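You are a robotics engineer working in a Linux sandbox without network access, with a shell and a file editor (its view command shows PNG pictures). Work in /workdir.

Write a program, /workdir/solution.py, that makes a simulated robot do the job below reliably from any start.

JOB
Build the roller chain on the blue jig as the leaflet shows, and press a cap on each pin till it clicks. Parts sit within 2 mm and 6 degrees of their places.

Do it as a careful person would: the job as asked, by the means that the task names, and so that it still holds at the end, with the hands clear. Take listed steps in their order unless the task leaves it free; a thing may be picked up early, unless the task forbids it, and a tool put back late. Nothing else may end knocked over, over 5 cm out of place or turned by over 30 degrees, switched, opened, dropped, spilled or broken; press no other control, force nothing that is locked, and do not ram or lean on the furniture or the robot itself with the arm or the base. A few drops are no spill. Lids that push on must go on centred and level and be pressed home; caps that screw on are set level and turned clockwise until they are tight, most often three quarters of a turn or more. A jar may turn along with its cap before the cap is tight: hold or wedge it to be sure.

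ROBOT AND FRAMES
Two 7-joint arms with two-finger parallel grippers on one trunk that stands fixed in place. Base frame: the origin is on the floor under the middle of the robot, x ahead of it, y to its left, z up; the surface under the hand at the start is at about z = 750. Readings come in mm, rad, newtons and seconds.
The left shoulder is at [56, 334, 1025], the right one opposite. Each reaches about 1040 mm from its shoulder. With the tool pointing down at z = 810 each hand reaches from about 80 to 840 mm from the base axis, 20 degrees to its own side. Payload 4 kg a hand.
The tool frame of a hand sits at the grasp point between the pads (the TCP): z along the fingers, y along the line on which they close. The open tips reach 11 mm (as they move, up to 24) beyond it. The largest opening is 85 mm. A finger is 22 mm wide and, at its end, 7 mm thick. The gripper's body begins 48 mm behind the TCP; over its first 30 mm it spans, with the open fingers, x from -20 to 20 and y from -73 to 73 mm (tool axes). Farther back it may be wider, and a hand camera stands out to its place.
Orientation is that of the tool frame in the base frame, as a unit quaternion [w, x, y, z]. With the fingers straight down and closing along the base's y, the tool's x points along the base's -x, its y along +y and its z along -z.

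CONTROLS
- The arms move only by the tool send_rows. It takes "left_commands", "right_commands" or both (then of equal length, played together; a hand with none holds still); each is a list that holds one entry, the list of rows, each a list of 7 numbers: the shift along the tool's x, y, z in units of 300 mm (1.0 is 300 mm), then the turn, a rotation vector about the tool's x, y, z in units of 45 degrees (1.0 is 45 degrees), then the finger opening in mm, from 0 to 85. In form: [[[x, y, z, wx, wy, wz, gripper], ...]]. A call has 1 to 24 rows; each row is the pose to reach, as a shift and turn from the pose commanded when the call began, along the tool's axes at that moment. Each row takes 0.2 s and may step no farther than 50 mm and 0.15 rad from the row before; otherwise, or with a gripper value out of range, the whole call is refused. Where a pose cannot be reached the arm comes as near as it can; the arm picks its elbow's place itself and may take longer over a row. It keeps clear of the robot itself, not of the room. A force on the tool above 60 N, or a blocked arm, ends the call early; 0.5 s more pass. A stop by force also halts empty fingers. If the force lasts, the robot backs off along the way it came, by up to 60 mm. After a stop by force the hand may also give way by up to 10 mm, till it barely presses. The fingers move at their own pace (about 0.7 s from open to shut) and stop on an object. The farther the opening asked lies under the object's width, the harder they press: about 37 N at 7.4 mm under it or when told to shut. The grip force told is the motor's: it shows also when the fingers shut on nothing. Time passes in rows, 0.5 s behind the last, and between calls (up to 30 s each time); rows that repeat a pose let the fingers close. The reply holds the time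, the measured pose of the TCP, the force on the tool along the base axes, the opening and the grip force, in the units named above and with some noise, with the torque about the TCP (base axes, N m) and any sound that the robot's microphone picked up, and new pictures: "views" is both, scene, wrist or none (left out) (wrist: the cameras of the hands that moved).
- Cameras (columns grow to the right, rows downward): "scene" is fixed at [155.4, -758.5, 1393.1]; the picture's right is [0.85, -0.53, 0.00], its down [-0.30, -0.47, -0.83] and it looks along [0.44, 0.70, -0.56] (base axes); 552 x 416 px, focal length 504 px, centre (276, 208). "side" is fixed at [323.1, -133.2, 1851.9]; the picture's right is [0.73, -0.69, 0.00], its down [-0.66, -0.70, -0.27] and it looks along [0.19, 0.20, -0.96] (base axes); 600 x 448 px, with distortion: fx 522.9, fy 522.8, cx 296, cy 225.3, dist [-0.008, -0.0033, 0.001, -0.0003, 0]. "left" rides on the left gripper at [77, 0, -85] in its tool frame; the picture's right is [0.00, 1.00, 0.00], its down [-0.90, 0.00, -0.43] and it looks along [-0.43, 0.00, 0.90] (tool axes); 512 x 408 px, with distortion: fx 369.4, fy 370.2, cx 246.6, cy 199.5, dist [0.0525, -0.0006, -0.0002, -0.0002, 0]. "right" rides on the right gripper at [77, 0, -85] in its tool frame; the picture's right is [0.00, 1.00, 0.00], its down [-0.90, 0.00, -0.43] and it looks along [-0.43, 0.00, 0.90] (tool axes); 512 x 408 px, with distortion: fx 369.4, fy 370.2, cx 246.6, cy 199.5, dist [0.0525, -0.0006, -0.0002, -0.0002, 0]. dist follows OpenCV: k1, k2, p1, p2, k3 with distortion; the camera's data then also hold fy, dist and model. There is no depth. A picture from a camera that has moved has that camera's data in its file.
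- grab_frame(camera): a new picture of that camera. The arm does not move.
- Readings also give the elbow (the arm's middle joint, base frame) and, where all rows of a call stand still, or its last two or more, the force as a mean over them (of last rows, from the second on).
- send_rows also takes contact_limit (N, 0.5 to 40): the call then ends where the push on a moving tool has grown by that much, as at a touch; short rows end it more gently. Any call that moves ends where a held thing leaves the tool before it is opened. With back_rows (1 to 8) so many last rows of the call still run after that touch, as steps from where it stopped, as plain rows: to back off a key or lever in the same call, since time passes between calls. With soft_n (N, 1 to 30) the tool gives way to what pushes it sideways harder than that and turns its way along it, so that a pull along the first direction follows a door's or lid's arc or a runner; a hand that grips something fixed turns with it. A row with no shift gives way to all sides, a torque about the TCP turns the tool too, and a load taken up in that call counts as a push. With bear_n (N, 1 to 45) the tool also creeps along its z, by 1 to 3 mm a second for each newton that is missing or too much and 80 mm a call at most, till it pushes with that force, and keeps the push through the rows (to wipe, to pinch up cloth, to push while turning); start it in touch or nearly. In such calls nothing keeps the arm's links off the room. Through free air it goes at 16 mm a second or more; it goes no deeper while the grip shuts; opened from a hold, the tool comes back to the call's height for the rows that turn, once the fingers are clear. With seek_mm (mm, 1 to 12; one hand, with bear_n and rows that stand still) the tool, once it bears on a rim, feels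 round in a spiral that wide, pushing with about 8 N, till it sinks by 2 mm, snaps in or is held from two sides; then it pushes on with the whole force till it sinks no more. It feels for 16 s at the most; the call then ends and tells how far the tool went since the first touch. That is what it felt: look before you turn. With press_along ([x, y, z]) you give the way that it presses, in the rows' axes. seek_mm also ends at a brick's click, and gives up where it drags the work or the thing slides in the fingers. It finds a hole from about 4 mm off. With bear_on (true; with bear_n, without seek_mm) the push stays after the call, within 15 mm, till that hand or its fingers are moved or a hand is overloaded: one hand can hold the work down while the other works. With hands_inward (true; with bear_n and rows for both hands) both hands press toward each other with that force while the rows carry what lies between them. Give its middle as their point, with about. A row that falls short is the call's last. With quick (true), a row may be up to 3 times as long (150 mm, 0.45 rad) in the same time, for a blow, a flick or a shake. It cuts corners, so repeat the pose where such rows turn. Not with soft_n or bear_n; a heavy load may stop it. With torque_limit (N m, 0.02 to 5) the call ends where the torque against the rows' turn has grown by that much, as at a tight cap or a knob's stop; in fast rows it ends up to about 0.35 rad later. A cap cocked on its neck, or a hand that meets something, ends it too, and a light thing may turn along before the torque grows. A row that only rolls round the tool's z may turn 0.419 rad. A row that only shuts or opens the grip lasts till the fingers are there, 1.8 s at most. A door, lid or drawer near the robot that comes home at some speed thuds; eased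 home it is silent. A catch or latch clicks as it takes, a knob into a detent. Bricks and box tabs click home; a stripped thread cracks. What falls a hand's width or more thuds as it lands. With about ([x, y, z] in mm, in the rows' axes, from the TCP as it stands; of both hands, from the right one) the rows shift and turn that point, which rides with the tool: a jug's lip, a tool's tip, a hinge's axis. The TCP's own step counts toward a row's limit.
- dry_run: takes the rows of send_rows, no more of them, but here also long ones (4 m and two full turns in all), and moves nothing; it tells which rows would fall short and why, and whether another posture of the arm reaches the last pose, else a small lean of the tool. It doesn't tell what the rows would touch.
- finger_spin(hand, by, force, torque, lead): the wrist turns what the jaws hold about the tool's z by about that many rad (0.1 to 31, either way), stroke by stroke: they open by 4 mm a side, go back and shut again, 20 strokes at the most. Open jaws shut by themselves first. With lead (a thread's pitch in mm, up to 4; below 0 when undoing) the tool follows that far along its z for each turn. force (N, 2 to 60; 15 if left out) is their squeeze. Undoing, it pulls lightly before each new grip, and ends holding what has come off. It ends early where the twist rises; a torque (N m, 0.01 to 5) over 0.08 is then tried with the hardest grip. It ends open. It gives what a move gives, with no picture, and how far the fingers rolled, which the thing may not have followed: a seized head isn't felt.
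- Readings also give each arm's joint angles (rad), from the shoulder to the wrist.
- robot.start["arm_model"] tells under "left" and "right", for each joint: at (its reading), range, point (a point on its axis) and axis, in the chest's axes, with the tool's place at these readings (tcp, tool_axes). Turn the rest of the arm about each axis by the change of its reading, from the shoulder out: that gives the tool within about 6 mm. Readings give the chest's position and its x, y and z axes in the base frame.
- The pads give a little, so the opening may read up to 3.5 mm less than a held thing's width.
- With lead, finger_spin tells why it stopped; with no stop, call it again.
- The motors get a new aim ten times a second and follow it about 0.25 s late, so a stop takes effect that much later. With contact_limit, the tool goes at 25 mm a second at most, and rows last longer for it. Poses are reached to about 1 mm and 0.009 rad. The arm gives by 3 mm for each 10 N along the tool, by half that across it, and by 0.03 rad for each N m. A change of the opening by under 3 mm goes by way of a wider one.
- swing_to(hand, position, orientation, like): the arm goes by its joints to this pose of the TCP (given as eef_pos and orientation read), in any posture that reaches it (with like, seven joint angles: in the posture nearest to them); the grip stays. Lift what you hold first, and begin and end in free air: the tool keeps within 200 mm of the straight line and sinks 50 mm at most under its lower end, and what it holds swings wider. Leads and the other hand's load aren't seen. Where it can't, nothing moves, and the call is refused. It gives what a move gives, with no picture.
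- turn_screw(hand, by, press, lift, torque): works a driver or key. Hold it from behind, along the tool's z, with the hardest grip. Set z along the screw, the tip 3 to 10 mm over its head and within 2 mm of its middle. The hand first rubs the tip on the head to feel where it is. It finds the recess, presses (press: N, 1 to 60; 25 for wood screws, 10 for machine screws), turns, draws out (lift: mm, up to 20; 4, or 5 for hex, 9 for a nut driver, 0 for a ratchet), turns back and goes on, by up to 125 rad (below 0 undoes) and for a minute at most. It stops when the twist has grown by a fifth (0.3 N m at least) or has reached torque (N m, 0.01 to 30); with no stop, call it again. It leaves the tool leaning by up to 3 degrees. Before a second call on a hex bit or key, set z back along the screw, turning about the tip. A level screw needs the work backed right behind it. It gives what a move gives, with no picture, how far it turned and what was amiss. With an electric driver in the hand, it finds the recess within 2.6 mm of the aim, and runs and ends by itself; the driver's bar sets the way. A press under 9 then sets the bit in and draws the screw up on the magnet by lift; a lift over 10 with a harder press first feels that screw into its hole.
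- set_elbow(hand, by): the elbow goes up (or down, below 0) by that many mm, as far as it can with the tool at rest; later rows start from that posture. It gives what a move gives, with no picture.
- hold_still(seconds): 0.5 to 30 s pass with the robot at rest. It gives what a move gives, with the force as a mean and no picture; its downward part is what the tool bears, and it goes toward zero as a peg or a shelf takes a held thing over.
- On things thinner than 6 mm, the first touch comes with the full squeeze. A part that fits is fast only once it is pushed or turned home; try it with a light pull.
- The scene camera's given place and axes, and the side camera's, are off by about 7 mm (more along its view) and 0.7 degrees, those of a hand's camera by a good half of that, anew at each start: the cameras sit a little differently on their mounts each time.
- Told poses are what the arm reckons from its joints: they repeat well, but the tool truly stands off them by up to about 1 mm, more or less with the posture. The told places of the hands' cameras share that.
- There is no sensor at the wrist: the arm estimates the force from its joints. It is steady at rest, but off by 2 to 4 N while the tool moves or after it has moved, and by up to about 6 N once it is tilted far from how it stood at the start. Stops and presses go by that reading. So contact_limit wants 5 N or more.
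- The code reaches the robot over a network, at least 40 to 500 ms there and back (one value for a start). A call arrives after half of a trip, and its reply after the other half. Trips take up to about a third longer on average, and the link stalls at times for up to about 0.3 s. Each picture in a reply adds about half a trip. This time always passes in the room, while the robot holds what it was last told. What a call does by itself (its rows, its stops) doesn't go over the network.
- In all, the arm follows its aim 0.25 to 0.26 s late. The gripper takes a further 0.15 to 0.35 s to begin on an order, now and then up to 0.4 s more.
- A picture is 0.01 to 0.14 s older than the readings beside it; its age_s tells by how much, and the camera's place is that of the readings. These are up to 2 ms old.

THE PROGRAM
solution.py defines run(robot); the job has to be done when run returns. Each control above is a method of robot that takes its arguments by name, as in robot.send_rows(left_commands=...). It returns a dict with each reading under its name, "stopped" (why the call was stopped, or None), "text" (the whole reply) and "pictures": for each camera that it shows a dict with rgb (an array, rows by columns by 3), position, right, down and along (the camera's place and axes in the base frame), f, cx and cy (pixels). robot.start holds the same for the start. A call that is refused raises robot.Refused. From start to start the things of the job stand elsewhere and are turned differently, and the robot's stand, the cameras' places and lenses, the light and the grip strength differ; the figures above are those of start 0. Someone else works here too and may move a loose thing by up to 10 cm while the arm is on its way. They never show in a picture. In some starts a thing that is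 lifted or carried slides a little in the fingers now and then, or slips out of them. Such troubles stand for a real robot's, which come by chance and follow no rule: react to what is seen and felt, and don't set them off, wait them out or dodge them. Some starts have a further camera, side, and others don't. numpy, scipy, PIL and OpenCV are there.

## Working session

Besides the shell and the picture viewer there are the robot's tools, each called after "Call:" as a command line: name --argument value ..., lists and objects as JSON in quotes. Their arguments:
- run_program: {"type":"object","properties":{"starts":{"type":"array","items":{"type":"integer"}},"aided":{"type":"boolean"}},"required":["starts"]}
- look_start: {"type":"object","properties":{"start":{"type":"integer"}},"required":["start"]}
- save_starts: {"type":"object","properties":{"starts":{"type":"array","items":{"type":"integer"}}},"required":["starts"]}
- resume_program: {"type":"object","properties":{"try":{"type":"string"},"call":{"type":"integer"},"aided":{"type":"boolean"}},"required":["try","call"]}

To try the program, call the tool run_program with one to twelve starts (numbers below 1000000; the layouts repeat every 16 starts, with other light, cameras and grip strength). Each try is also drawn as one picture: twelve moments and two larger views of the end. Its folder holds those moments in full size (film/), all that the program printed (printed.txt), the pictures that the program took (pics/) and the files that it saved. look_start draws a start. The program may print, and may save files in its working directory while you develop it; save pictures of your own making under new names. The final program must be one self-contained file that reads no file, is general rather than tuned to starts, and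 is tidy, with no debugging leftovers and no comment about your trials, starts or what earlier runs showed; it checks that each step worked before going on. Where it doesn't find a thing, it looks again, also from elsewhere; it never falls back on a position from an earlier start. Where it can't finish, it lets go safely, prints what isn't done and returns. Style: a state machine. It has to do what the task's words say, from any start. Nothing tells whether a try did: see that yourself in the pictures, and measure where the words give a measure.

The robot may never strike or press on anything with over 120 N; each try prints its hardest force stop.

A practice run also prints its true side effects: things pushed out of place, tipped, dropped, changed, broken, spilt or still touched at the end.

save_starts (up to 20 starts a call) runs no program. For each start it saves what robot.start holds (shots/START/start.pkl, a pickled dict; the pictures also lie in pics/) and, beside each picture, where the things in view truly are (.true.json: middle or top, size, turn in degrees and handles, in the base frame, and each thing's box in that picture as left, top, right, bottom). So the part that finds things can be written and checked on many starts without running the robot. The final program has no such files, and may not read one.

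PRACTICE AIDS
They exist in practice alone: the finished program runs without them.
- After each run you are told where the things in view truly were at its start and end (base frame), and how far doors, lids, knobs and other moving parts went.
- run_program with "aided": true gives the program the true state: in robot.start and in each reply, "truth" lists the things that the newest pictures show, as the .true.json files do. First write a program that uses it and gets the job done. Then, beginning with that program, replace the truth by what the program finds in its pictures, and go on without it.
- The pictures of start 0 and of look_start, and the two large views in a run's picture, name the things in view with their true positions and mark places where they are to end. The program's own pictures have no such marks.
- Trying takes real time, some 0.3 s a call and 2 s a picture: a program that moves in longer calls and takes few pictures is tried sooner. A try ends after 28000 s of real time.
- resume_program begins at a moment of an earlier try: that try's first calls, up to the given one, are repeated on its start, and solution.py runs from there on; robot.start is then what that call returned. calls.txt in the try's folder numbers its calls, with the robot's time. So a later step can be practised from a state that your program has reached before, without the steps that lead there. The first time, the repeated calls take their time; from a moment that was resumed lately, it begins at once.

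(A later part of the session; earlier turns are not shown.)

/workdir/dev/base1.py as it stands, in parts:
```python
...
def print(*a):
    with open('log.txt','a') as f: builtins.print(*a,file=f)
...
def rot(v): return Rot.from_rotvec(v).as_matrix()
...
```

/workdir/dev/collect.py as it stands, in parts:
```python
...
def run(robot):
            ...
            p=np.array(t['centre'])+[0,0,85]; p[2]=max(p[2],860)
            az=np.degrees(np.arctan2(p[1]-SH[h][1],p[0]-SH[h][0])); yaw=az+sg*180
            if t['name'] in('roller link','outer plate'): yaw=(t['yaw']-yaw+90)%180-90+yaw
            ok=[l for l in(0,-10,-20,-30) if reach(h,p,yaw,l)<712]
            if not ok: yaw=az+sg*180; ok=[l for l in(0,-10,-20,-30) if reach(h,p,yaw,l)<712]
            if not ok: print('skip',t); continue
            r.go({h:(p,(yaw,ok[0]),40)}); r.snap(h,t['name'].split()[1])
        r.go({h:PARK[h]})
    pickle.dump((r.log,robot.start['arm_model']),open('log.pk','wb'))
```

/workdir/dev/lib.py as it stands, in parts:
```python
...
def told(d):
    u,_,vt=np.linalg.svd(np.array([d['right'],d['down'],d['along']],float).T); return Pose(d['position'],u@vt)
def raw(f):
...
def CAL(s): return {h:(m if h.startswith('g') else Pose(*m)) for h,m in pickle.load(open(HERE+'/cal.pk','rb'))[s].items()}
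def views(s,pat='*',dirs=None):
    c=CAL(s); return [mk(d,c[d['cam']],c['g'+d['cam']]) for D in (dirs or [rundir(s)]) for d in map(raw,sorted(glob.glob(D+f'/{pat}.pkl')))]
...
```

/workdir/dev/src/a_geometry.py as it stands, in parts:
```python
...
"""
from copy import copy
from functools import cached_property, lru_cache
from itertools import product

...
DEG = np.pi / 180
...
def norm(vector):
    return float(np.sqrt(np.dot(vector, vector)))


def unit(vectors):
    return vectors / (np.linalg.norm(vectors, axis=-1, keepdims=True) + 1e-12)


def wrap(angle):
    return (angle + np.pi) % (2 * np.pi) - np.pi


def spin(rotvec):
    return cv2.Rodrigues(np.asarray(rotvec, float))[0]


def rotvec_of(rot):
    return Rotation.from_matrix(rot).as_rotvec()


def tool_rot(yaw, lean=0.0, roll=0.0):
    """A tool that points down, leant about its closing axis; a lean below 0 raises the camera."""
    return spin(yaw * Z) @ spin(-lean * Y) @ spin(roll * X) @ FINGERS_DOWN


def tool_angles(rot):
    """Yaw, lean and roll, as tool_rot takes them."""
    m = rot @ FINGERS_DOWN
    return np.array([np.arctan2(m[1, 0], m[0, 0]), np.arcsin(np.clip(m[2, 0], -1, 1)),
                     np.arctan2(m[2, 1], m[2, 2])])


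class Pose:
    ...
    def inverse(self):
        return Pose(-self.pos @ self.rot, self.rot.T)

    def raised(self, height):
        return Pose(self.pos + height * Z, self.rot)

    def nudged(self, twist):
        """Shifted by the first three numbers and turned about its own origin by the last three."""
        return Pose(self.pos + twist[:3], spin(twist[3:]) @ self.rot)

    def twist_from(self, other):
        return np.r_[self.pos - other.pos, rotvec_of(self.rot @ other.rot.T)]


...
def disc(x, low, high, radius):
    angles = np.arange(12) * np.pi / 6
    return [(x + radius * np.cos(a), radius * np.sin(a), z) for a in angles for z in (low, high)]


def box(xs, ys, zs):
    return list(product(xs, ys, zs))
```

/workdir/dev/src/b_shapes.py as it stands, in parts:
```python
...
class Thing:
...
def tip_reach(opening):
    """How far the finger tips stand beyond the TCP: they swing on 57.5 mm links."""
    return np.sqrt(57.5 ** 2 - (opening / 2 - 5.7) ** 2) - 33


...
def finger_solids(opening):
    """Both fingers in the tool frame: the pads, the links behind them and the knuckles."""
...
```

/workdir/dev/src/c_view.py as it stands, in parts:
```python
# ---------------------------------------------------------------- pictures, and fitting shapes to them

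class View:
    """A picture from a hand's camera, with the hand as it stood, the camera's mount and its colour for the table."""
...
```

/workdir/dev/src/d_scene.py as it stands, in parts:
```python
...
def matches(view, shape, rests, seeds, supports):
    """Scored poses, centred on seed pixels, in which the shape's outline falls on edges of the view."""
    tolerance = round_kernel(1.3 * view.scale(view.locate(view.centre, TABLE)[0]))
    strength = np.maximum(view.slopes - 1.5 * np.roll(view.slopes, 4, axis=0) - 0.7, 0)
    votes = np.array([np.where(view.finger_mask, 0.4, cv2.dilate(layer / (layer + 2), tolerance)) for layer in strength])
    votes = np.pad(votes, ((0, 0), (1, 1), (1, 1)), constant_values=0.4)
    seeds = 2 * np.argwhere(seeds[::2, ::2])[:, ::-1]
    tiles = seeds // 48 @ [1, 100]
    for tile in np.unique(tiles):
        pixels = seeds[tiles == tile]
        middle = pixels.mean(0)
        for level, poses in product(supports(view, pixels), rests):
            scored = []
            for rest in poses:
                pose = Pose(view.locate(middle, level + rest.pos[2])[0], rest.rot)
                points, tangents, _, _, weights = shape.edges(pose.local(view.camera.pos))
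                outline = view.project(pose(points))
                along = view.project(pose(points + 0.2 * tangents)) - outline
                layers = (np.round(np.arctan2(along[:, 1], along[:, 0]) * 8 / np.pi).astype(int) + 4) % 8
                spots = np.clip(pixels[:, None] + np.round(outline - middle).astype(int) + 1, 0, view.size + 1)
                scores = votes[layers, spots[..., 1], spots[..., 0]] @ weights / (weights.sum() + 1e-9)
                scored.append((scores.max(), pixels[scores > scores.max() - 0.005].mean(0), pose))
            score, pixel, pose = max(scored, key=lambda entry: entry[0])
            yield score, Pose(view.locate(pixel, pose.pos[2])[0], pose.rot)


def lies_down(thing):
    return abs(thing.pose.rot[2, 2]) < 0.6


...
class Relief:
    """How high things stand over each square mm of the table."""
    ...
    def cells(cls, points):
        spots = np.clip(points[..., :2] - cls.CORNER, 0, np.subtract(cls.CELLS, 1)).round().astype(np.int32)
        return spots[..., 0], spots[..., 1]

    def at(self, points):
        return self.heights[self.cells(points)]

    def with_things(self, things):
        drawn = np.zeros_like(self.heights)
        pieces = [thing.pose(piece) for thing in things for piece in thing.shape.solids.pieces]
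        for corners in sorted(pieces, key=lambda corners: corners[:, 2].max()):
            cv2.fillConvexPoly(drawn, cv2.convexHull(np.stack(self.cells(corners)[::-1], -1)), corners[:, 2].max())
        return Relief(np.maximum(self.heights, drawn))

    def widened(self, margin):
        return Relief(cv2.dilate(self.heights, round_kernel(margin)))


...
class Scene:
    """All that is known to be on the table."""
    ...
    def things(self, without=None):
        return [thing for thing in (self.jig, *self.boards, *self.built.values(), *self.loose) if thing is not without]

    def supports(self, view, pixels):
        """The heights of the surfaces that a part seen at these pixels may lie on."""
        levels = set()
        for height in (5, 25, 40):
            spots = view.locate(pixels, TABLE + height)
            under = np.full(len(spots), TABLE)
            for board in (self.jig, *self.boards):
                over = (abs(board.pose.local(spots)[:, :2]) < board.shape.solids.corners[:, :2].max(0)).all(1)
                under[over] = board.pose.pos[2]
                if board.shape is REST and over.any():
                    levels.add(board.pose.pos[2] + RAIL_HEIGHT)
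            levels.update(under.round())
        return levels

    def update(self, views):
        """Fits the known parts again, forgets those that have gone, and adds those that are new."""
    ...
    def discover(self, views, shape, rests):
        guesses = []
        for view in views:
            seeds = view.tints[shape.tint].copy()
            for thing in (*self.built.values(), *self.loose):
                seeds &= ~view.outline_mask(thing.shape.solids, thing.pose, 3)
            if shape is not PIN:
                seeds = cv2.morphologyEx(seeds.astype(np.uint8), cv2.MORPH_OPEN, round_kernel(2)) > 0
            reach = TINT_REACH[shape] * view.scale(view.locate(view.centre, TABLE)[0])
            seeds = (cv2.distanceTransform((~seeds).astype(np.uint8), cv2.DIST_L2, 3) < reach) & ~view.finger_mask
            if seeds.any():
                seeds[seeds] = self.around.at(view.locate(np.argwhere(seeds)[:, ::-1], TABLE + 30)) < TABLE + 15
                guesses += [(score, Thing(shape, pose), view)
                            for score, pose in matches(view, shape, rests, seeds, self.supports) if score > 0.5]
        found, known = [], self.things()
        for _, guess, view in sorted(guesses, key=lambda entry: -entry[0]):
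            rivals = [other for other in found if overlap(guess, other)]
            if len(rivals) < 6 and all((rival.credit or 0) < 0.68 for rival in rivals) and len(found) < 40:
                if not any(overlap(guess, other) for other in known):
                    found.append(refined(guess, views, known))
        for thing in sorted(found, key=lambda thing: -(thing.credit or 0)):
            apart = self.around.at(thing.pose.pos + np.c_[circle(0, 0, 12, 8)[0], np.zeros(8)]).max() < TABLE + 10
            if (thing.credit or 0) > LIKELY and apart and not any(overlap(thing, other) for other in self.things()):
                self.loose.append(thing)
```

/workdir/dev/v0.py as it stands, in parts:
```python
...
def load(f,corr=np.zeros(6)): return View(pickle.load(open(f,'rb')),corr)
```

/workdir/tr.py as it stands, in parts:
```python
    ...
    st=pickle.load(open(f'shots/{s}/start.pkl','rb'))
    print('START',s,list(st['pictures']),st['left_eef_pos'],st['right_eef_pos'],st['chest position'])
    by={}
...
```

```bash
cd /workdir/dev; cat > src/e_hand.py <<'E'
# ---------------------------------------------------------------- moving a hand

UPPER_ARM, FOREARM, WRIST_TO_TCP = 420.8, 314.4, 310.0
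OPEN = 85


class Dropped(Exception):
    """The held part has left the fingers."""


class Blocked(Exception):
    """The hand did not get to where it was sent."""


def paced(poses, step):
    """Poses along the line through the given ones, each within a row's reach of the one before."""
    twists = [after.twist_from(before) for before, after in zip(poses, poses[1:])]
    lengths = np.cumsum([0] + [max(norm(twist[:3]) / step, norm(twist[3:]) / 0.125, 1e-6) for twist in twists])
    marks = np.interp(np.linspace(0, lengths[-1], int(np.ceil(lengths[-1])) + 1)[1:], lengths, range(len(poses)))
    legs = np.minimum(marks.astype(int), len(twists) - 1)
    return [poses[leg].nudged((mark - leg) * twists[leg]) for mark, leg in zip(marks, legs)]


class Hand:
    def __init__(self, robot, name):
        self.robot, self.name, self.side = robot, name, 1 if name == "left" else -1
        first, second = robot.start["arm_model"][name]["point"][:2]
        self.shoulder = np.add(robot.start["chest position"], [first[0], first[1], second[2]])
        self.grip, self.held_width, self.clicked = OPEN, None, False
        self.read(robot.start)
        picture = robot.start["pictures"][name]
        axes = Rotation.from_matrix(np.transpose([picture["right"], picture["down"], picture["along"]])).as_matrix()
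        self.mount, self.grey = self.pose.inverse() @ Pose(picture["position"], axes), np.ones(3)
        self.home = Pose([400, 470 * self.side, 1040], tool_rot(self.side * 120 * DEG))

    def read(self, reply):
        w, x, y, z = reply[f"{self.name}_orientation"]
        self.pose = Pose(reply[f"{self.name}_eef_pos"], Rotation.from_quat([x, y, z, w]).as_matrix())
        self.opening = max(reply[f"{self.name}_opening"], 0)
        self.joints, self.elbow = reply[f"{self.name}_joint angles"], reply[f"{self.name}_elbow"]
        self.reply = reply
        self.clicked |= any(line.startswith("heard") and ("snap" in line or "click" in line)
                            for line in reply["text"].splitlines())
        if self.held_width and (self.opening < self.held_width - 6 or "left the tool" in (reply["stopped"] or "")):
            self.held_width = None
            raise Dropped

    def wrist(self, tool):
        return tool.pos - WRIST_TO_TCP * tool.rot[:, 2] - self.shoulder

    def posture(self, tool):
        """With the elbow up: the elbow's place, and the angles of the three wrist joints."""
        wrist = self.wrist(tool)
        way = unit(wrist)
        along = (UPPER_ARM ** 2 - FOREARM ** 2 + wrist @ wrist) / (2 * norm(wrist))
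        elbow = along * way + np.sqrt(max(UPPER_ARM ** 2 - along ** 2, 1)) * unit(Z - way * way[2])
        forearm = unit(wrist - elbow)
        hinge, bend = cross(elbow, forearm), cross(forearm, tool.rot[:, 2])
        return elbow + self.shoulder, (np.arctan2(cross(hinge, bend) @ forearm, hinge @ bend),
                                       np.arccos(forearm @ tool.rot[:, 2]),
                                       self.side * np.arctan2(-bend @ tool.rot[:, 0], -bend @ tool.rot[:, 1]))

    def strain(self, tool):
        """How awkward the pose is for this arm; infinite where it can't be reached."""
        span, lean = norm(self.wrist(tool)), np.arccos(np.clip(-tool.rot[2, 2], -1, 1))
        if not 340 < span < 705 or lean > 74 * DEG:
            return np.inf
        twist, bend, roll = self.posture(tool)[1]
        if abs(twist) > 2.1 or not 0.3 < bend < 1.85 or abs(roll) > 2.4:
            return np.inf
        return (lean / (15 * DEG)) ** 2 + (max(span - 640, 0) / 35) ** 2 + (roll / 1.8) ** 4 + (twist / 1.5) ** 2

    def send(self, poses, **options):
        """Moves through the poses, and tells whether the hand was stopped on the way."""
        for first in range(0, len(poses), 24):
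            steps = [self.pose.inverse() @ pose for pose in poses[first:first + 24]]
            rows = [np.r_[step.pos / 300, rotvec_of(step.rot) / (45 * DEG), self.grip].tolist() for step in steps]
            self.read(self.robot.send_rows(**{f"{self.name}_commands": [rows]}, **options))
            if self.reply["stopped"] or first + 24 < len(poses) and self.misses(poses[first + 23], 4):
                return True
        return False

    def misses(self, goal, tolerance):
        twist = goal.twist_from(self.pose)
        return norm(twist[:3]) > tolerance or norm(twist[3:]) > tolerance / 200

    def move(self, goal, step=20, **options):
        return self.send(paced([self.pose, goal], step), **options)

    def rise(self, height):
        goal = self.pose.raised(height)
        self.move(goal)
        if self.pose.pos[2] < goal.pos[2] - 3:
            self.move(goal)

    def lower(self, goal, force=7):
        """Moves slowly, as far as the first touch."""
        return self.move(goal, 5, contact_limit=force)

    def press(self, force, **options):
        self.send([self.pose] * 2, bear_n=force, press_along=(-Z @ self.pose.rot).tolist(), **options)

    def open(self, width):
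        self.held_width = None
        if width != self.grip:
            self.grip = width
            self.send([self.pose])

    def view(self):
        return View(self.robot.grab_frame(camera=self.name)["pictures"][self.name],
                    self.pose, self.opening, self.mount, self.grey)

    def route(self, goal):
        """The way to the goal, within reach, turning in the direction that the last joint allows."""
        start = tool_angles(self.pose.rot)
        turn = wrap(tool_angles(goal.rot) - start)
        swing = np.subtract(*(np.arctan2(wrist[1], wrist[0]) for wrist in map(self.wrist, (goal, self.pose))))
        roll = self.joints[6] - self.side * (turn[0] - swing)
        turn[0] -= self.side * 2 * np.pi * round((self.posture(goal)[1][2] - roll) / (2 * np.pi))
        poses = []
        for share in np.linspace(0, 1, 41):
            yaw, *tilts = start + share * turn
            upright = 1 - min(abs(turn[0]) / 2, 1) * np.sin(np.pi * share)
            pose = Pose(self.pose.pos + share * (goal.pos - self.pose.pos), tool_rot(yaw, *np.multiply(tilts, upright)))
            wrist = self.wrist(pose)
            pose.pos[:2] -= unit(wrist[:2]) * max(norm(wrist) - 712, 0) * np.sin(np.pi * share) ** 0.2
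            poses.append(pose)
        return poses

    def travel(self, goal, room, load=np.zeros((0, 3))):
        """Goes up, across and down to the goal, with hand and load (points in the tool frame) clear of all things."""
        for _ in range(3):
            sag = self.posture(self.pose)[0][2] - self.elbow[2]
            if sag > 70:
                self.read(self.robot.set_elbow(hand=self.name, by=float(sag)))
            route = self.route(goal)
            cruise = max(pose.pos[2] + room.lack_in_passing(pose, self.opening, load) for pose in route)
            across = [pose.raised(max(cruise - pose.pos[2], 0)) for pose in route]
            step = 30 if self.held_width else 44
            legs = [leg for leg in ([self.pose, across[0]], across, [across[-1], goal])
                    if norm(leg[0].twist_from(leg[-1]) * [1, 1, 1, 99, 99, 99]) > 0.5]
            self.send([pose for leg in legs for pose in paced(leg, step)])
            if not self.misses(goal, 6):
                return
        raise Blocked


E
cat > src/f_plan.py <<'E'
# ---------------------------------------------------------------- planning grips and places

def wire(pieces, step):
    """Points about a step apart on the lines between the corners of each piece."""
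    points = np.concatenate([np.linspace(a, b, int(norm(np.subtract(a, b)) / step) + 2)
                             for piece in pieces for a, b in combinations(piece, 2)])
    return points[np.unique((points / [step / 1.5, step / 1.5, step / 3]).round(), axis=0, return_index=True)[1]]


@lru_cache(maxsize=None)
def finger_points(opening):
    pieces = finger_solids(opening).pieces
    return np.r_[np.concatenate(pieces), wire(pieces[:4], 4), wire(pieces[4:], 9)]


# The gripper's body, the camera and the wrist, in the tool frame.
BODY_POINTS = wire([box((-20, 20), (-40, 40), (-48, -78)), box((50, 108), (-24, 24), (-74, -118)),
                    disc(0, -78, -170, 45), disc(0, -170, -330, 55)], 18)


class Room:
    """The free space over the table."""

    def __init__(self, relief):
        self.relief, self.near, self.far = relief, relief.widened(2), relief.widened(9)

    @staticmethod
    def sunk(relief, points):
        return (relief.at(points) - points[:, 2]).max()

    def lack(self, tool, openings):
        """How far the tool has to rise to stand clear, with the fingers at each of these openings."""
        fingers = np.concatenate([finger_points(round(opening)) for opening in openings])
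        return max(self.sunk(self.near, tool(fingers)) + 0.7, self.sunk(self.far, tool(BODY_POINTS)) + 8, 0)

    def lack_in_passing(self, tool, opening, load):
        points = tool(np.r_[finger_points(round(opening / 5) * 5), BODY_POINTS, load])
        return max(self.sunk(self.far, points) + 18, TABLE + 35 - points[:, 2].min())

    def free_spots(self):
        """Places on the table, in reach of both hands, that are far from all things."""
        space = cv2.distanceTransform((self.relief.heights < TABLE + 1).astype(np.uint8), cv2.DIST_L2, 3)
        spots = np.array(box(range(380, 661, 35), range(-140, 141, 35), [TABLE]))
        space = space[Relief.cells(spots)]
        merit = np.minimum(space, 80) - 0.1 * np.linalg.norm(spots - [470, 0, TABLE], axis=1)
        return [spots[k] for k in np.argsort(-merit)[:8:2] if space[k] > 45]

    def viewpoint(self, hand, spot, distance, yaws):
        """The least awkward pose from which the hand's camera sees the spot ahead of the fingers, or None."""
        aim = hand.mount([0, -0.12 * distance, distance])
        rots = [tool_rot(yaw * DEG, lean * DEG) for yaw in yaws for lean in (0, -12, -24, -36, 12, 24)]
        poses = [Pose(spot - rot @ aim, rot) for rot in rots]
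        poses = [(pose.raised(lack), lack) for pose in poses for lack in [max(self.lack_in_passing(pose, OPEN, [Z]), 0)]]
        cost, pose = min(((hand.strain(pose) + lack / 5, pose) for pose, lack in poses), key=itemgetter(0))
        return pose if cost < 30 else None


class Slot:
    """A part's place in the jig's frame, and how far above that place it first meets a spike or a pin."""

    def __init__(self, name, shape, x, z, entry):
        self.name, self.shape, self.pose, self.entry = name, shape, Pose([x, 0, z]), entry


STEPS = [[Slot(f"pin {k + 1}", PIN, x, 24, SPIKE_HEIGHT) for k, x in enumerate(SPIKES)],
         [Slot(f"lower plate {k + 1}", PLATE, x, 6, 44) for k, x in enumerate((-PITCH, PITCH))],
         [Slot(f"roller link {k + 1}", LINK, x, 23.4, 40) for k, x in enumerate((-2 * PITCH, 0, 2 * PITCH))],
         [Slot(f"upper plate {k + 1}", PLATE, x, 41, 9) for k, x in enumerate((-PITCH, PITCH))],
         [Slot(f"cap {k + 1}", CAP, x, 49, 4) for k, x in enumerate(SPIKES)]]

# Where a part is gripped (along its z), how wide it is there, and how far the tips go past that point at best and least.
Grip = namedtuple("Grip", "z width bite least_bite")
GRIPS = {PIN: Grip(6, 12, 12, 2), CAP: Grip(0, 19, 4, 0), PLATE: Grip(0, 20, 4, -1), LINK: Grip(0, 20, 11, 1)}
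ROUND = (PIN, CAP)
YAWS = [spin(yaw * DEG * Z) for yaw in range(0, 360, 15)]
LEANS = (0, -8, 8, -16, 16, -24, 24, -32, 32, -58, -66)


def settled(shape, rot):
    """The way to rest nearest to this rotation, and how many quarter turns it is from the way the part is built in."""
    up = rot[2]
    if abs(up[2]) > 0.7 or shape is PLATE:
        axis, height, turns = np.sign(up[2]) * Z, shape.height / 2, 2 * (shape in ROUND and up[2] < 0)
    else:
        axis, height, turns = unit(up * [shape in ROUND, 1, 0]), shape.solids.corners[:, 1].max(), 1
    pivot = cross(rot @ axis, Z)
    return Pose(height * Z, spin(unit(pivot) * np.arcsin(min(norm(pivot), 1))) @ rot), turns


def closings(part):
    """The directions along which the fingers may close on the part, each with the part's width there."""
    x, y, z = part.pose.rot.T
    width = GRIPS[part.shape].width
    if part.shape in ROUND:
        level = unit(cross(Z, z)) if abs(z[2]) < 0.999 else x
        ways = [spin(angle * DEG * z) @ level for angle in range(0, 360, 15)]
        return [(way, width) for way in ways if abs(way[2]) < 0.15]
    if part.shape is LINK and lies_down(part):
        return [(x, 76), (-x, 76)]
    return [(y, width), (-y, width)]


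# A way to move a part: the tool's poses at both ends, the opening to come with, and the slot (None: the table).
Plan = namedtuple("Plan", "cost hand part pick width opening put slot")


class Planner:
    """Finds the best way to bring one part to a slot, or else to a better place or stance on the table."""

    def __init__(self, scene, part, slots, failed):
        self.scene, self.part, self.slots, self.failed = scene, part, slots, failed
        self.room, self.grip = scene.room(part), GRIPS[part.shape]
        self.spots, self.turns = self.room.free_spots(), settled(part.shape, part.pose.rot)[1]

    def looseness(self, hold, width):
        """A cost for holding the part off the middle of the pads."""
        x, _, z = hold(self.grip.z * Z)
        short = (self.grip.bite - tip_reach(width) + z) / (self.grip.bite - self.grip.least_bite)
        return 3 * max(short, 0) ** 2 + (x / 6) ** 2 if short <= 1 and abs(x) < 9 else np.inf

    def picks(self, hands):
        for (way, width), lean in product(closings(self.part), LEANS):
            down = spin(lean * DEG * way) @ unit(way * way[2] - Z)
            tool = Pose(self.part.pose(self.grip.z * Z) - (tip_reach(width) - self.grip.bite) * down,
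                        np.c_[cross(way, down), way, down])
            for hand in hands:
                repeats = sum(norm(tool.twist_from(pose) * [1, 1, 1, 60, 60, 60]) < 15 for pose in self.failed)
                yield max(hand.strain(tool), hand.strain(tool.raised(45))) + 8 * repeats, hand, tool, width

    def targets(self, rot, closing):
        """Poses that the part, gripped in this rotation, may be put down in: cost, pose and slot."""
        for slot in self.slots if self.turns == 0 else ():
            for yaw in YAWS[::1 if self.part.shape in ROUND else 12]:
                yield 0, self.scene.jig.pose @ slot.pose @ Pose(rot=yaw), slot
        for angle in (0, 90, -90) if self.turns else (0,):
            rest, turns = settled(self.part.shape, spin(angle * DEG * closing) @ rot)
            if turns <= self.turns:
                cost = 8 * bool(self.slots) + 60 * (turns == self.turns > 0)
                for (rank, spot), yaw in product(enumerate(self.spots), YAWS):
                    if turns != 1 or abs((yaw @ rest.rot)[1, 2]) > 0.9:
                        yield cost + 0.5 * rank, Pose(spot, yaw) @ rest, None

    def puts(self, hand, tool, hold, width, limit):
        """The ways to put the held part down that cost less than the limit, cheapest first."""
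        options, grip_pose = [], hold.inverse()
        for cost, target, slot in self.targets(tool.rot @ hold.rot, tool.rot[:, 1]):
            put = target @ grip_pose
            if cost < limit and (slot is None or put.rot[2, 2] < -0.83):
                cost += max(hand.strain(put), hand.strain(put.raised(slot.entry + 25 if slot else 25)))
                options.append((cost + 0.05 * abs(put.rot - tool.rot).sum(), target, put, slot))
        for cost, target, put, slot in sorted((option for option in options if option[0] < limit), key=itemgetter(0)):
            yield cost, target, put.raised(self.room.lack(put, (width, min(width + 12, OPEN)))), slot

    def best(self, hands):
        best, hopeless = Plan(200, *[None] * 7), set()
        for cost, hand, tool, width in sorted(self.picks(hands), key=itemgetter(0)):
            if cost >= best.cost:
                break
            for margin, tightness in ((16, 0), (9, 2)):
                openings = (width, min(width + margin / 2, OPEN), min(width + margin, OPEN))
                pick = tool.raised(self.room.lack(tool, openings))
                hold = pick.inverse() @ self.part.pose
                so_far = cost + tightness + self.looseness(hold, width)
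                kind = hand, *hold.pos.round(), *hold.rot[:, 2].round(2), self.part.shape in ROUND or hold.rot[1].sum() > 0
                if so_far >= best.cost or (kind, round(so_far)) in hopeless:
                    continue
                hopeless.update((kind, dearer) for dearer in range(round(so_far), 200))
                for put_cost, target, put, slot in self.puts(hand, pick, hold, width, best.cost - so_far):
                    hold = put.inverse() @ target
                    total = cost + tightness + put_cost + self.looseness(hold, width)
                    pick = self.part.pose @ hold.inverse()
                    if total < best.cost and self.room.lack(pick, openings) < 0.3:
                        best = Plan(total, hand, self.part, pick, width, openings[-1], put, slot)
                    if cost + put_cost > best.cost - 0.3:
                        break
        return best if best.hand else None


E
python3 - <<'E'
p='src/a_geometry.py'; s=open(p).read()
s=s.replace("from copy import copy","from collections import Counter, namedtuple\nfrom copy import copy").replace("from itertools import product","from itertools import combinations, product\nfrom operator import itemgetter")
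s=s.replace('''def wrap(angle)''','''def cross(a, b):
    return np.array([a[1] * b[2] - a[2] * b[1], a[2] * b[0] - a[0] * b[2], a[0] * b[1] - a[1] * b[0]])


def wrap(angle)''')
open(p,'w').write(s)
p='src/d_scene.py'; s=open(p).read()
s=s.replace('''    def supports(self''','''    def room(self, without=None):
        return Room(self.around.with_things(self.things(without)))

    def supports(self''')
s=s.replace("key=lambda entry: entry[0]","key=itemgetter(0)").replace("key=lambda entry: -entry[0]","key=itemgetter(0), reverse=True")
open(p,'w').write(s)
E
cat > t14.py <<'E'
from lib import *
from multiprocessing import Pool
class R: pass
def one(s):
    f=f'/tmp/scene{s}.pk'
    V=views(s,'*survey'); sc=Scene(Thing(JIG,CAL(s)['jig']),V)
    if not os.path.exists(f):
        sc.update(V); pickle.dump([(t.shape.name,t.pose.pos,t.pose.rot,t.credit) for t in sc.loose],open(f,'wb'))
    SH={x.name:x for x in(PIN,CAP,PLATE,LINK)}; sc.loose=[Thing(SH[n],Pose(p,r)) for n,p,r,c in pickle.load(open(f,'rb'))]
    r=R(); r.start=pickle.load(open(f'../shots/{s}/start.pkl','rb')); r.start.setdefault('text',''); H=[Hand(r,h) for h in('left','right')]
    out=[]; t0=time.time()
    for step in STEPS:
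        for n in range(12):
            slots=[x for x in step if x not in sc.built]
            if not slots: break
            for part in sorted((t for t in sc.loose if t.shape is slots[0].shape),key=lambda t:-abs(t.pose.pos[1])):
                p=Planner(sc,part,slots,[]).best(H)
                if p: break
                out.append(f'NONE({part.shape.name}{part.pose.pos.round()})')
            if not p: break
            out.append(f"{part.shape.name[:2]}{p.hand.name[0]}{tool_angles(p.pick.rot)[1]/DEG:.0f}"+('' if p.slot else f"->T{tool_angles(p.put.rot)[1]/DEG:.0f}")+(f'c{p.cost:.0f}' if p.cost>6 else ''))
            part.pose=p.put@p.pick.inverse()@part.pose
            if p.slot: sc.loose.remove(part); sc.built[p.slot]=part
    return f"{s} {time.time()-t0:.0f}s {len(sc.built)} "+' '.join(out)
if __name__=='__main__':
    cv2.setNumThreads(1)
    for o in Pool(2).map(one,list(map(int,sys.argv[1:])) or [s for s in range(16) if s!=10],1): print(o)
E
export OMP_NUM_THREADS=1 OPENBLAS_NUM_THREADS=1; python3 t14.py
```

```text
0 1s 14 pil-0 pil-8 pil-16 pil-16 plr0 plr-8 lir-8 lil0 NONE(link[749.  76. 766.]) plr0 plr-8 car-0 car-8 cal-8 cal-8
1 3s 13 pil-8 pil-16 pir-8->T-11c71 pir-8 pir0->T0c68 pir0->T0c68 pir0->T0c68 pir0->T0c68 pir0->T0c68 pir0->T0c68 pir0->T0c68 pir0->T0c68 plr0 plr-0 lil-8 NONE(link[838. 155. 766.]) lir-0 NONE(link[838. 155. 766.]) plr-0 plr0 car-0 car-8 car-8 car-8
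2 1s 15 pil-0 pil-0 pir-0 pir-0 plr-0 plr-0 lil-0 lil0 lir0 plr0 plr-0 car-0 car0 car0 car-0
3 1s 15 pil-0 pil-8 pir0 pir-8 plr-8 plr-0 lir0 lir-0 lir0 plr-0 plr-0 car-0 car-0 car-0 cal-16
4 1s 15 pil0 pil-0 pil-8 pir0 plr0 plr0 lil0 lil-0 lil-8 plr-0 plr0 car0 car-8 car0 cal-0
5 1s 15 pil0 pil-16 pil-8 pil-8 plr-0 plr-8 lil0 lir0 lil-24c7 plr-0 plr-8 car-8 car-8 cal-16 car-16
6 1s 15 pil0 pil0 pil-8 pir-8 plr0 plr0 lil0 lil0 lir0 plr0 plr-0 car0 car-8 car0 cal0
7 1s 15 pil-0 pil-8 pir0 pir-8 plr0 plr-8 lil-8 lil-8 lil-24c7 plr0 plr-8 car-8 car-0 cal-0 car-16
8 1s 15 pil-16 pil-8 pil-8 pir-8 plr0 plr-8 lil-8 lir-24c10 lir-0 plr-0 plr-8 car0 car0 car-8 cal-0
9 1s 15 pir0 pir-8 pil-16 pir-0 plr0 plr0 lil-16 lir-0 lil-24c8 plr-0 plr-0 car0 car8 car-0 car0
11 1s 15 pil-8 pir-8 pir-24 pir-8 plr-0 plr-0 lil-16 lil-16 lir0 plr-0 plr-0 car0 car-0 car-8 car-16
12 1s 15 pil-8 pir-0 pil0 pil0 plr-0 plr0 lil0 lir0 lir0 plr-0 plr-0 car0 car0 car0 cal0
13 1s 15 pil-0 pil-0 pil-8 pir-0 plr-0 plr0 lil0 lil0 lir0 plr-0 plr-0 car-0 car-8 car-0 car-16
14 1s 15 pil0 pil-8 pil-0 pir-0 plr8 plr-0 lil-0 lil0 lil-0 plr-0 pll0 car0 cal-0 cal-0 car-0
15 2s 14 pil-8 pil-0 NONE(pin[572.  39. 786.]) pir0 NONE(pin[572.  39. 786.]) plr-0 plr0->T-0c9 plr0->T-0c9 plr0->T-0c9 pll16 lil0 lir0 lil0 plr0 pll0 car-0 car-0 car-0 car-8
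```

```bash
cd /workdir/dev; cat > t15.py <<'E'
from lib import *
class R: pass
def load(s):
    V=views(s,'*survey'); sc=Scene(Thing(JIG,CAL(s)['jig']),V)
    SH={x.name:x for x in(PIN,CAP,PLATE,LINK)}; sc.loose=[Thing(SH[n],Pose(p,r)) for n,p,r,c in pickle.load(open(f'/tmp/scene{s}.pk','rb'))]
    r=R(); r.start=pickle.load(open(f'../shots/{s}/start.pkl','rb')); r.start.setdefault('text',''); return sc,[Hand(r,h) for h in('left','right')]
if __name__=='__main__':
  sc,H=load(1)
  part=Thing(PIN,Pose([470,0,757],spin(93*DEG*X))); P=Planner(sc,part,STEPS[0],[]); print(P.spots)
  for c,h,tool,w in sorted(P.picks(H),key=itemgetter(0)):
    if c<1e9 and abs(tool_angles(tool.rot)[1])>.4:
        l=P.room.lack(tool,(12,28)); pick=tool.raised(l); hold=pick.inverse()@part.pose
        o=next(P.puts(h,pick,hold,w,200),None)
        print(round(c,1),h.name,tool_angles(tool.rot)/DEG,round(l,1),round(P.looseness(hold,w),1),o and (round(o[0],1),tool_angles(o[2].rot)/DEG,round(P.looseness(o[2].inverse()@o[1],w),1)))
  sc,H=load(15); print([(t.shape.name,t.pose.pos.round()) for t in sc.loose if norm(t.pose.pos[:2]-[572,39])<90])
E
python3 t15.py
```

```text
[array([485.,  70., 750.]), array([415.,  70., 750.]), array([380.,  35., 750.]), array([450., 105., 750.])]
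2.6 left [90. 24.  0.] 32.7 inf (np.float64(70.0), array([105.,  21.,   0.]), inf)
2.6 right [-90.  24.   0.] 33.8 inf (np.float64(71.9), array([-75.,  27.,   0.]), inf)
3.2 right [90. 24.  0.] 32.7 inf (np.float64(33.9), array([135., -69.,   0.]), inf)
3.2 left [-90.  24.   0.] 33.8 inf (np.float64(71.5), array([105.,  27.,   0.]), inf)
4.1 left [ 90. -24.   0.] 33.8 inf (np.float64(73.2), array([ 90., -27.,   0.]), inf)
4.2 right [-90. -24.   0.] 32.7 inf (np.float64(30.0), array([120.,  69.,   0.]), inf)
4.6 right [-90.  32.   0.] 32.6 inf (np.float64(74.2), array([105.,  35.,   0.]), inf)
4.8 left [90. 32.  0.] 30.7 inf (np.float64(71.8), array([105.,  29.,   0.]), inf)
5.2 right [90. 32.  0.] 30.7 inf (np.float64(28.5), array([135., -61.,   0.]), inf)
5.2 left [-90.  32.   0.] 32.6 inf (np.float64(73.8), array([105.,  35.,   0.]), inf)
7.7 left [ 90. -32.   0.] 32.6 inf (np.float64(76.5), array([ 75., -35.,   0.]), inf)
7.9 right [-90. -32.   0.] 30.7 inf (np.float64(25.3), array([120.,  61.,   0.]), inf)
16.1 right [90. 58.  0.] 47.1 inf (np.float64(16.1), array([150., -35.,   0.]), inf)
16.1 left [-90.  58.   0.] 47.1 inf (np.float64(85.1), array([75., 61.,  0.]), inf)
20.5 right [90. 66.  0.] 64.8 inf (np.float64(13.2), array([-90., -27.,   0.]), inf)
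20.5 left [-90.  66.   0.] 64.8 inf (np.float64(89.8), array([-105.,   69.,    0.]), inf)
[('pin', array([517., -20., 774.])), ('pin', array([572.,  39., 786.]))]
```

```bash
cd /workdir/dev; sed -i 's/Pose(\[470,0,757\]/Pose([415,90,757]/' t15.py; python3 t15.py
```

```text
[array([485.,  70., 750.]), array([415.,  70., 750.]), array([380.,  35., 750.]), array([450., 105., 750.])]
2.6 left [90. 24.  0.] 8.0 1.9 (np.float64(70.0), array([90., 21.,  0.]), np.float64(1.9))
2.8 right [-90.  24.   0.] 8.0 1.9 (np.float64(71.8), array([-75.,  27.,   0.]), np.float64(1.9))
3.2 left [-90.  24.   0.] 8.0 1.9 (np.float64(71.5), array([105.,  27.,   0.]), np.float64(1.9))
3.4 right [90. 24.  0.] 8.0 1.9 (np.float64(33.5), array([135., -69.,   0.]), np.float64(1.9))
3.8 right [-90. -24.   0.] 8.0 1.9 (np.float64(30.1), array([120.,  69.,   0.]), inf)
4.6 left [90. 32.  0.] 8.2 2.0 (np.float64(71.8), array([105.,  29.,   0.]), np.float64(2.0))
5.4 left [-90.  32.   0.] 8.2 2.0 (np.float64(73.8), array([105.,  35.,   0.]), np.float64(2.0))
5.5 right [90. 32.  0.] 8.2 2.0 (np.float64(28.3), array([135., -61.,   0.]), np.float64(2.0))
5.9 left [ 90. -24.   0.] 8.0 1.9 (np.float64(73.5), array([ 90., -27.,   0.]), np.float64(1.9))
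6.3 right [-90.  32.   0.] 8.2 2.0 (np.float64(74.2), array([-75.,  35.,   0.]), np.float64(2.0))
8.0 right [-90. -32.   0.] 8.2 2.0 (np.float64(25.3), array([-45.,  61.,   0.]), inf)
15.1 left [90. 58.  0.] 47.1 inf (np.float64(17.0), array([ 60., -35.,   0.]), inf)
16.0 left [-90.  58.   0.] 47.1 inf (np.float64(85.1), array([75., 61.,  0.]), inf)
16.6 right [90. 58.  0.] 47.1 inf (np.float64(16.1), array([150., -35.,   0.]), inf)
20.3 left [-90.  66.   0.] 64.8 inf (np.float64(89.8), array([-105.,   69.,    0.]), inf)
21.0 right [90. 66.  0.] 64.8 inf (np.float64(13.2), array([-90., -27.,   0.]), inf)
[('pin', array([517., -20., 774.])), ('pin', array([572.,  39., 786.]))]
```

```bash
cd /workdir/dev; python3 - <<'E'
p='src/f_plan.py'; s=open(p).read()
a=s.index('        spots = np.array(box(range(380'); b=s.index('    def viewpoint')
s=s[:a]+'''        spots = np.array(box(range(380, 661, 20), range(-200, 201, 20), [TABLE]))
        space = space[Relief.cells(spots)]
        merit = np.minimum(space, 80) - 0.1 * np.linalg.norm(spots - [470, 0, TABLE], axis=1)
        chosen = []
        for k in np.argsort(-merit):
            if space[k] > 55 and all(norm(spots[k] - spot) > 70 for spot in chosen):
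                chosen.append(spots[k])
        return chosen[:8]

'''+s[b:]
s=s.replace('''    if part.shape is LINK and lies_down(part):
        return [(x, 76), (-x, 76)]
    return [(y, width), (-y, width)]''','''    ways = [(y, width), (-y, width), (x, LENGTH), (-x, LENGTH)]
    return [(way, width) for way, width in ways if abs(way[2]) < 0.65]''')
s=s.replace("ROUND = (PIN, CAP)\n","ROUND = (PIN, CAP)\nLENGTH = 76\n").replace("-32, 32, -58, -66)","-32, 32, -40, -48, -58, -66)")
s=s.replace('''                yield max(hand.strain(tool), hand.strain(tool.raised(45))) + 8 * repeats, hand, tool, width''','''                strain = max(hand.strain(tool), hand.strain(tool.raised(45)))
                yield strain + 8 * repeats + 6 * (width == LENGTH), hand, tool, width''')
s=s.replace("def targets(self, rot, closing):","def targets(self, rot, closing, width):").replace("if self.turns == 0 else ():","if self.turns == 0 and width < LENGTH else ():").replace("tool.rot[:, 1]):","tool.rot[:, 1], width):")
s=s.replace("self.part.shape in ROUND or hold.rot[1].sum() > 0","width, self.part.shape in ROUND or hold.rot[1].sum() > 0")
open(p,'w').write(s)
E
export OMP_NUM_THREADS=1 OPENBLAS_NUM_THREADS=1; python3 t14.py 0 1 5 8
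```

```text
0 2s 15 pil-0 pil-8 pil-16 pil-16 plr0 plr-8 lir-8 lil0 lil-16->T-16c17 lil-8 plr0 plr-8 car-0 car-8 cal-8 cal-8
1 3s 15 pil-8 pil-16 pir-8->T-11c71 pir-8 pil40->T-50c33 pir-0 plr0 plr-0 lil-8 lil-24->T-24c24 lir-0 lir-0 plr-0 plr0 car-0 car-8 car-8 car-8
5 2s 15 pil0 pil-16 pil-8 pil-8 plr-0 plr-8 lil0 lir0 lil-24c7 plr-0 plr-8 car-8 car-8 cal-16 car-16
8 2s 15 pil-16 pil-8 pil-8 pir-8 plr0 plr-8 lil-8 lir-24c10 lir-0 plr-0 plr-8 car0 car0 car-8 cal-0
```

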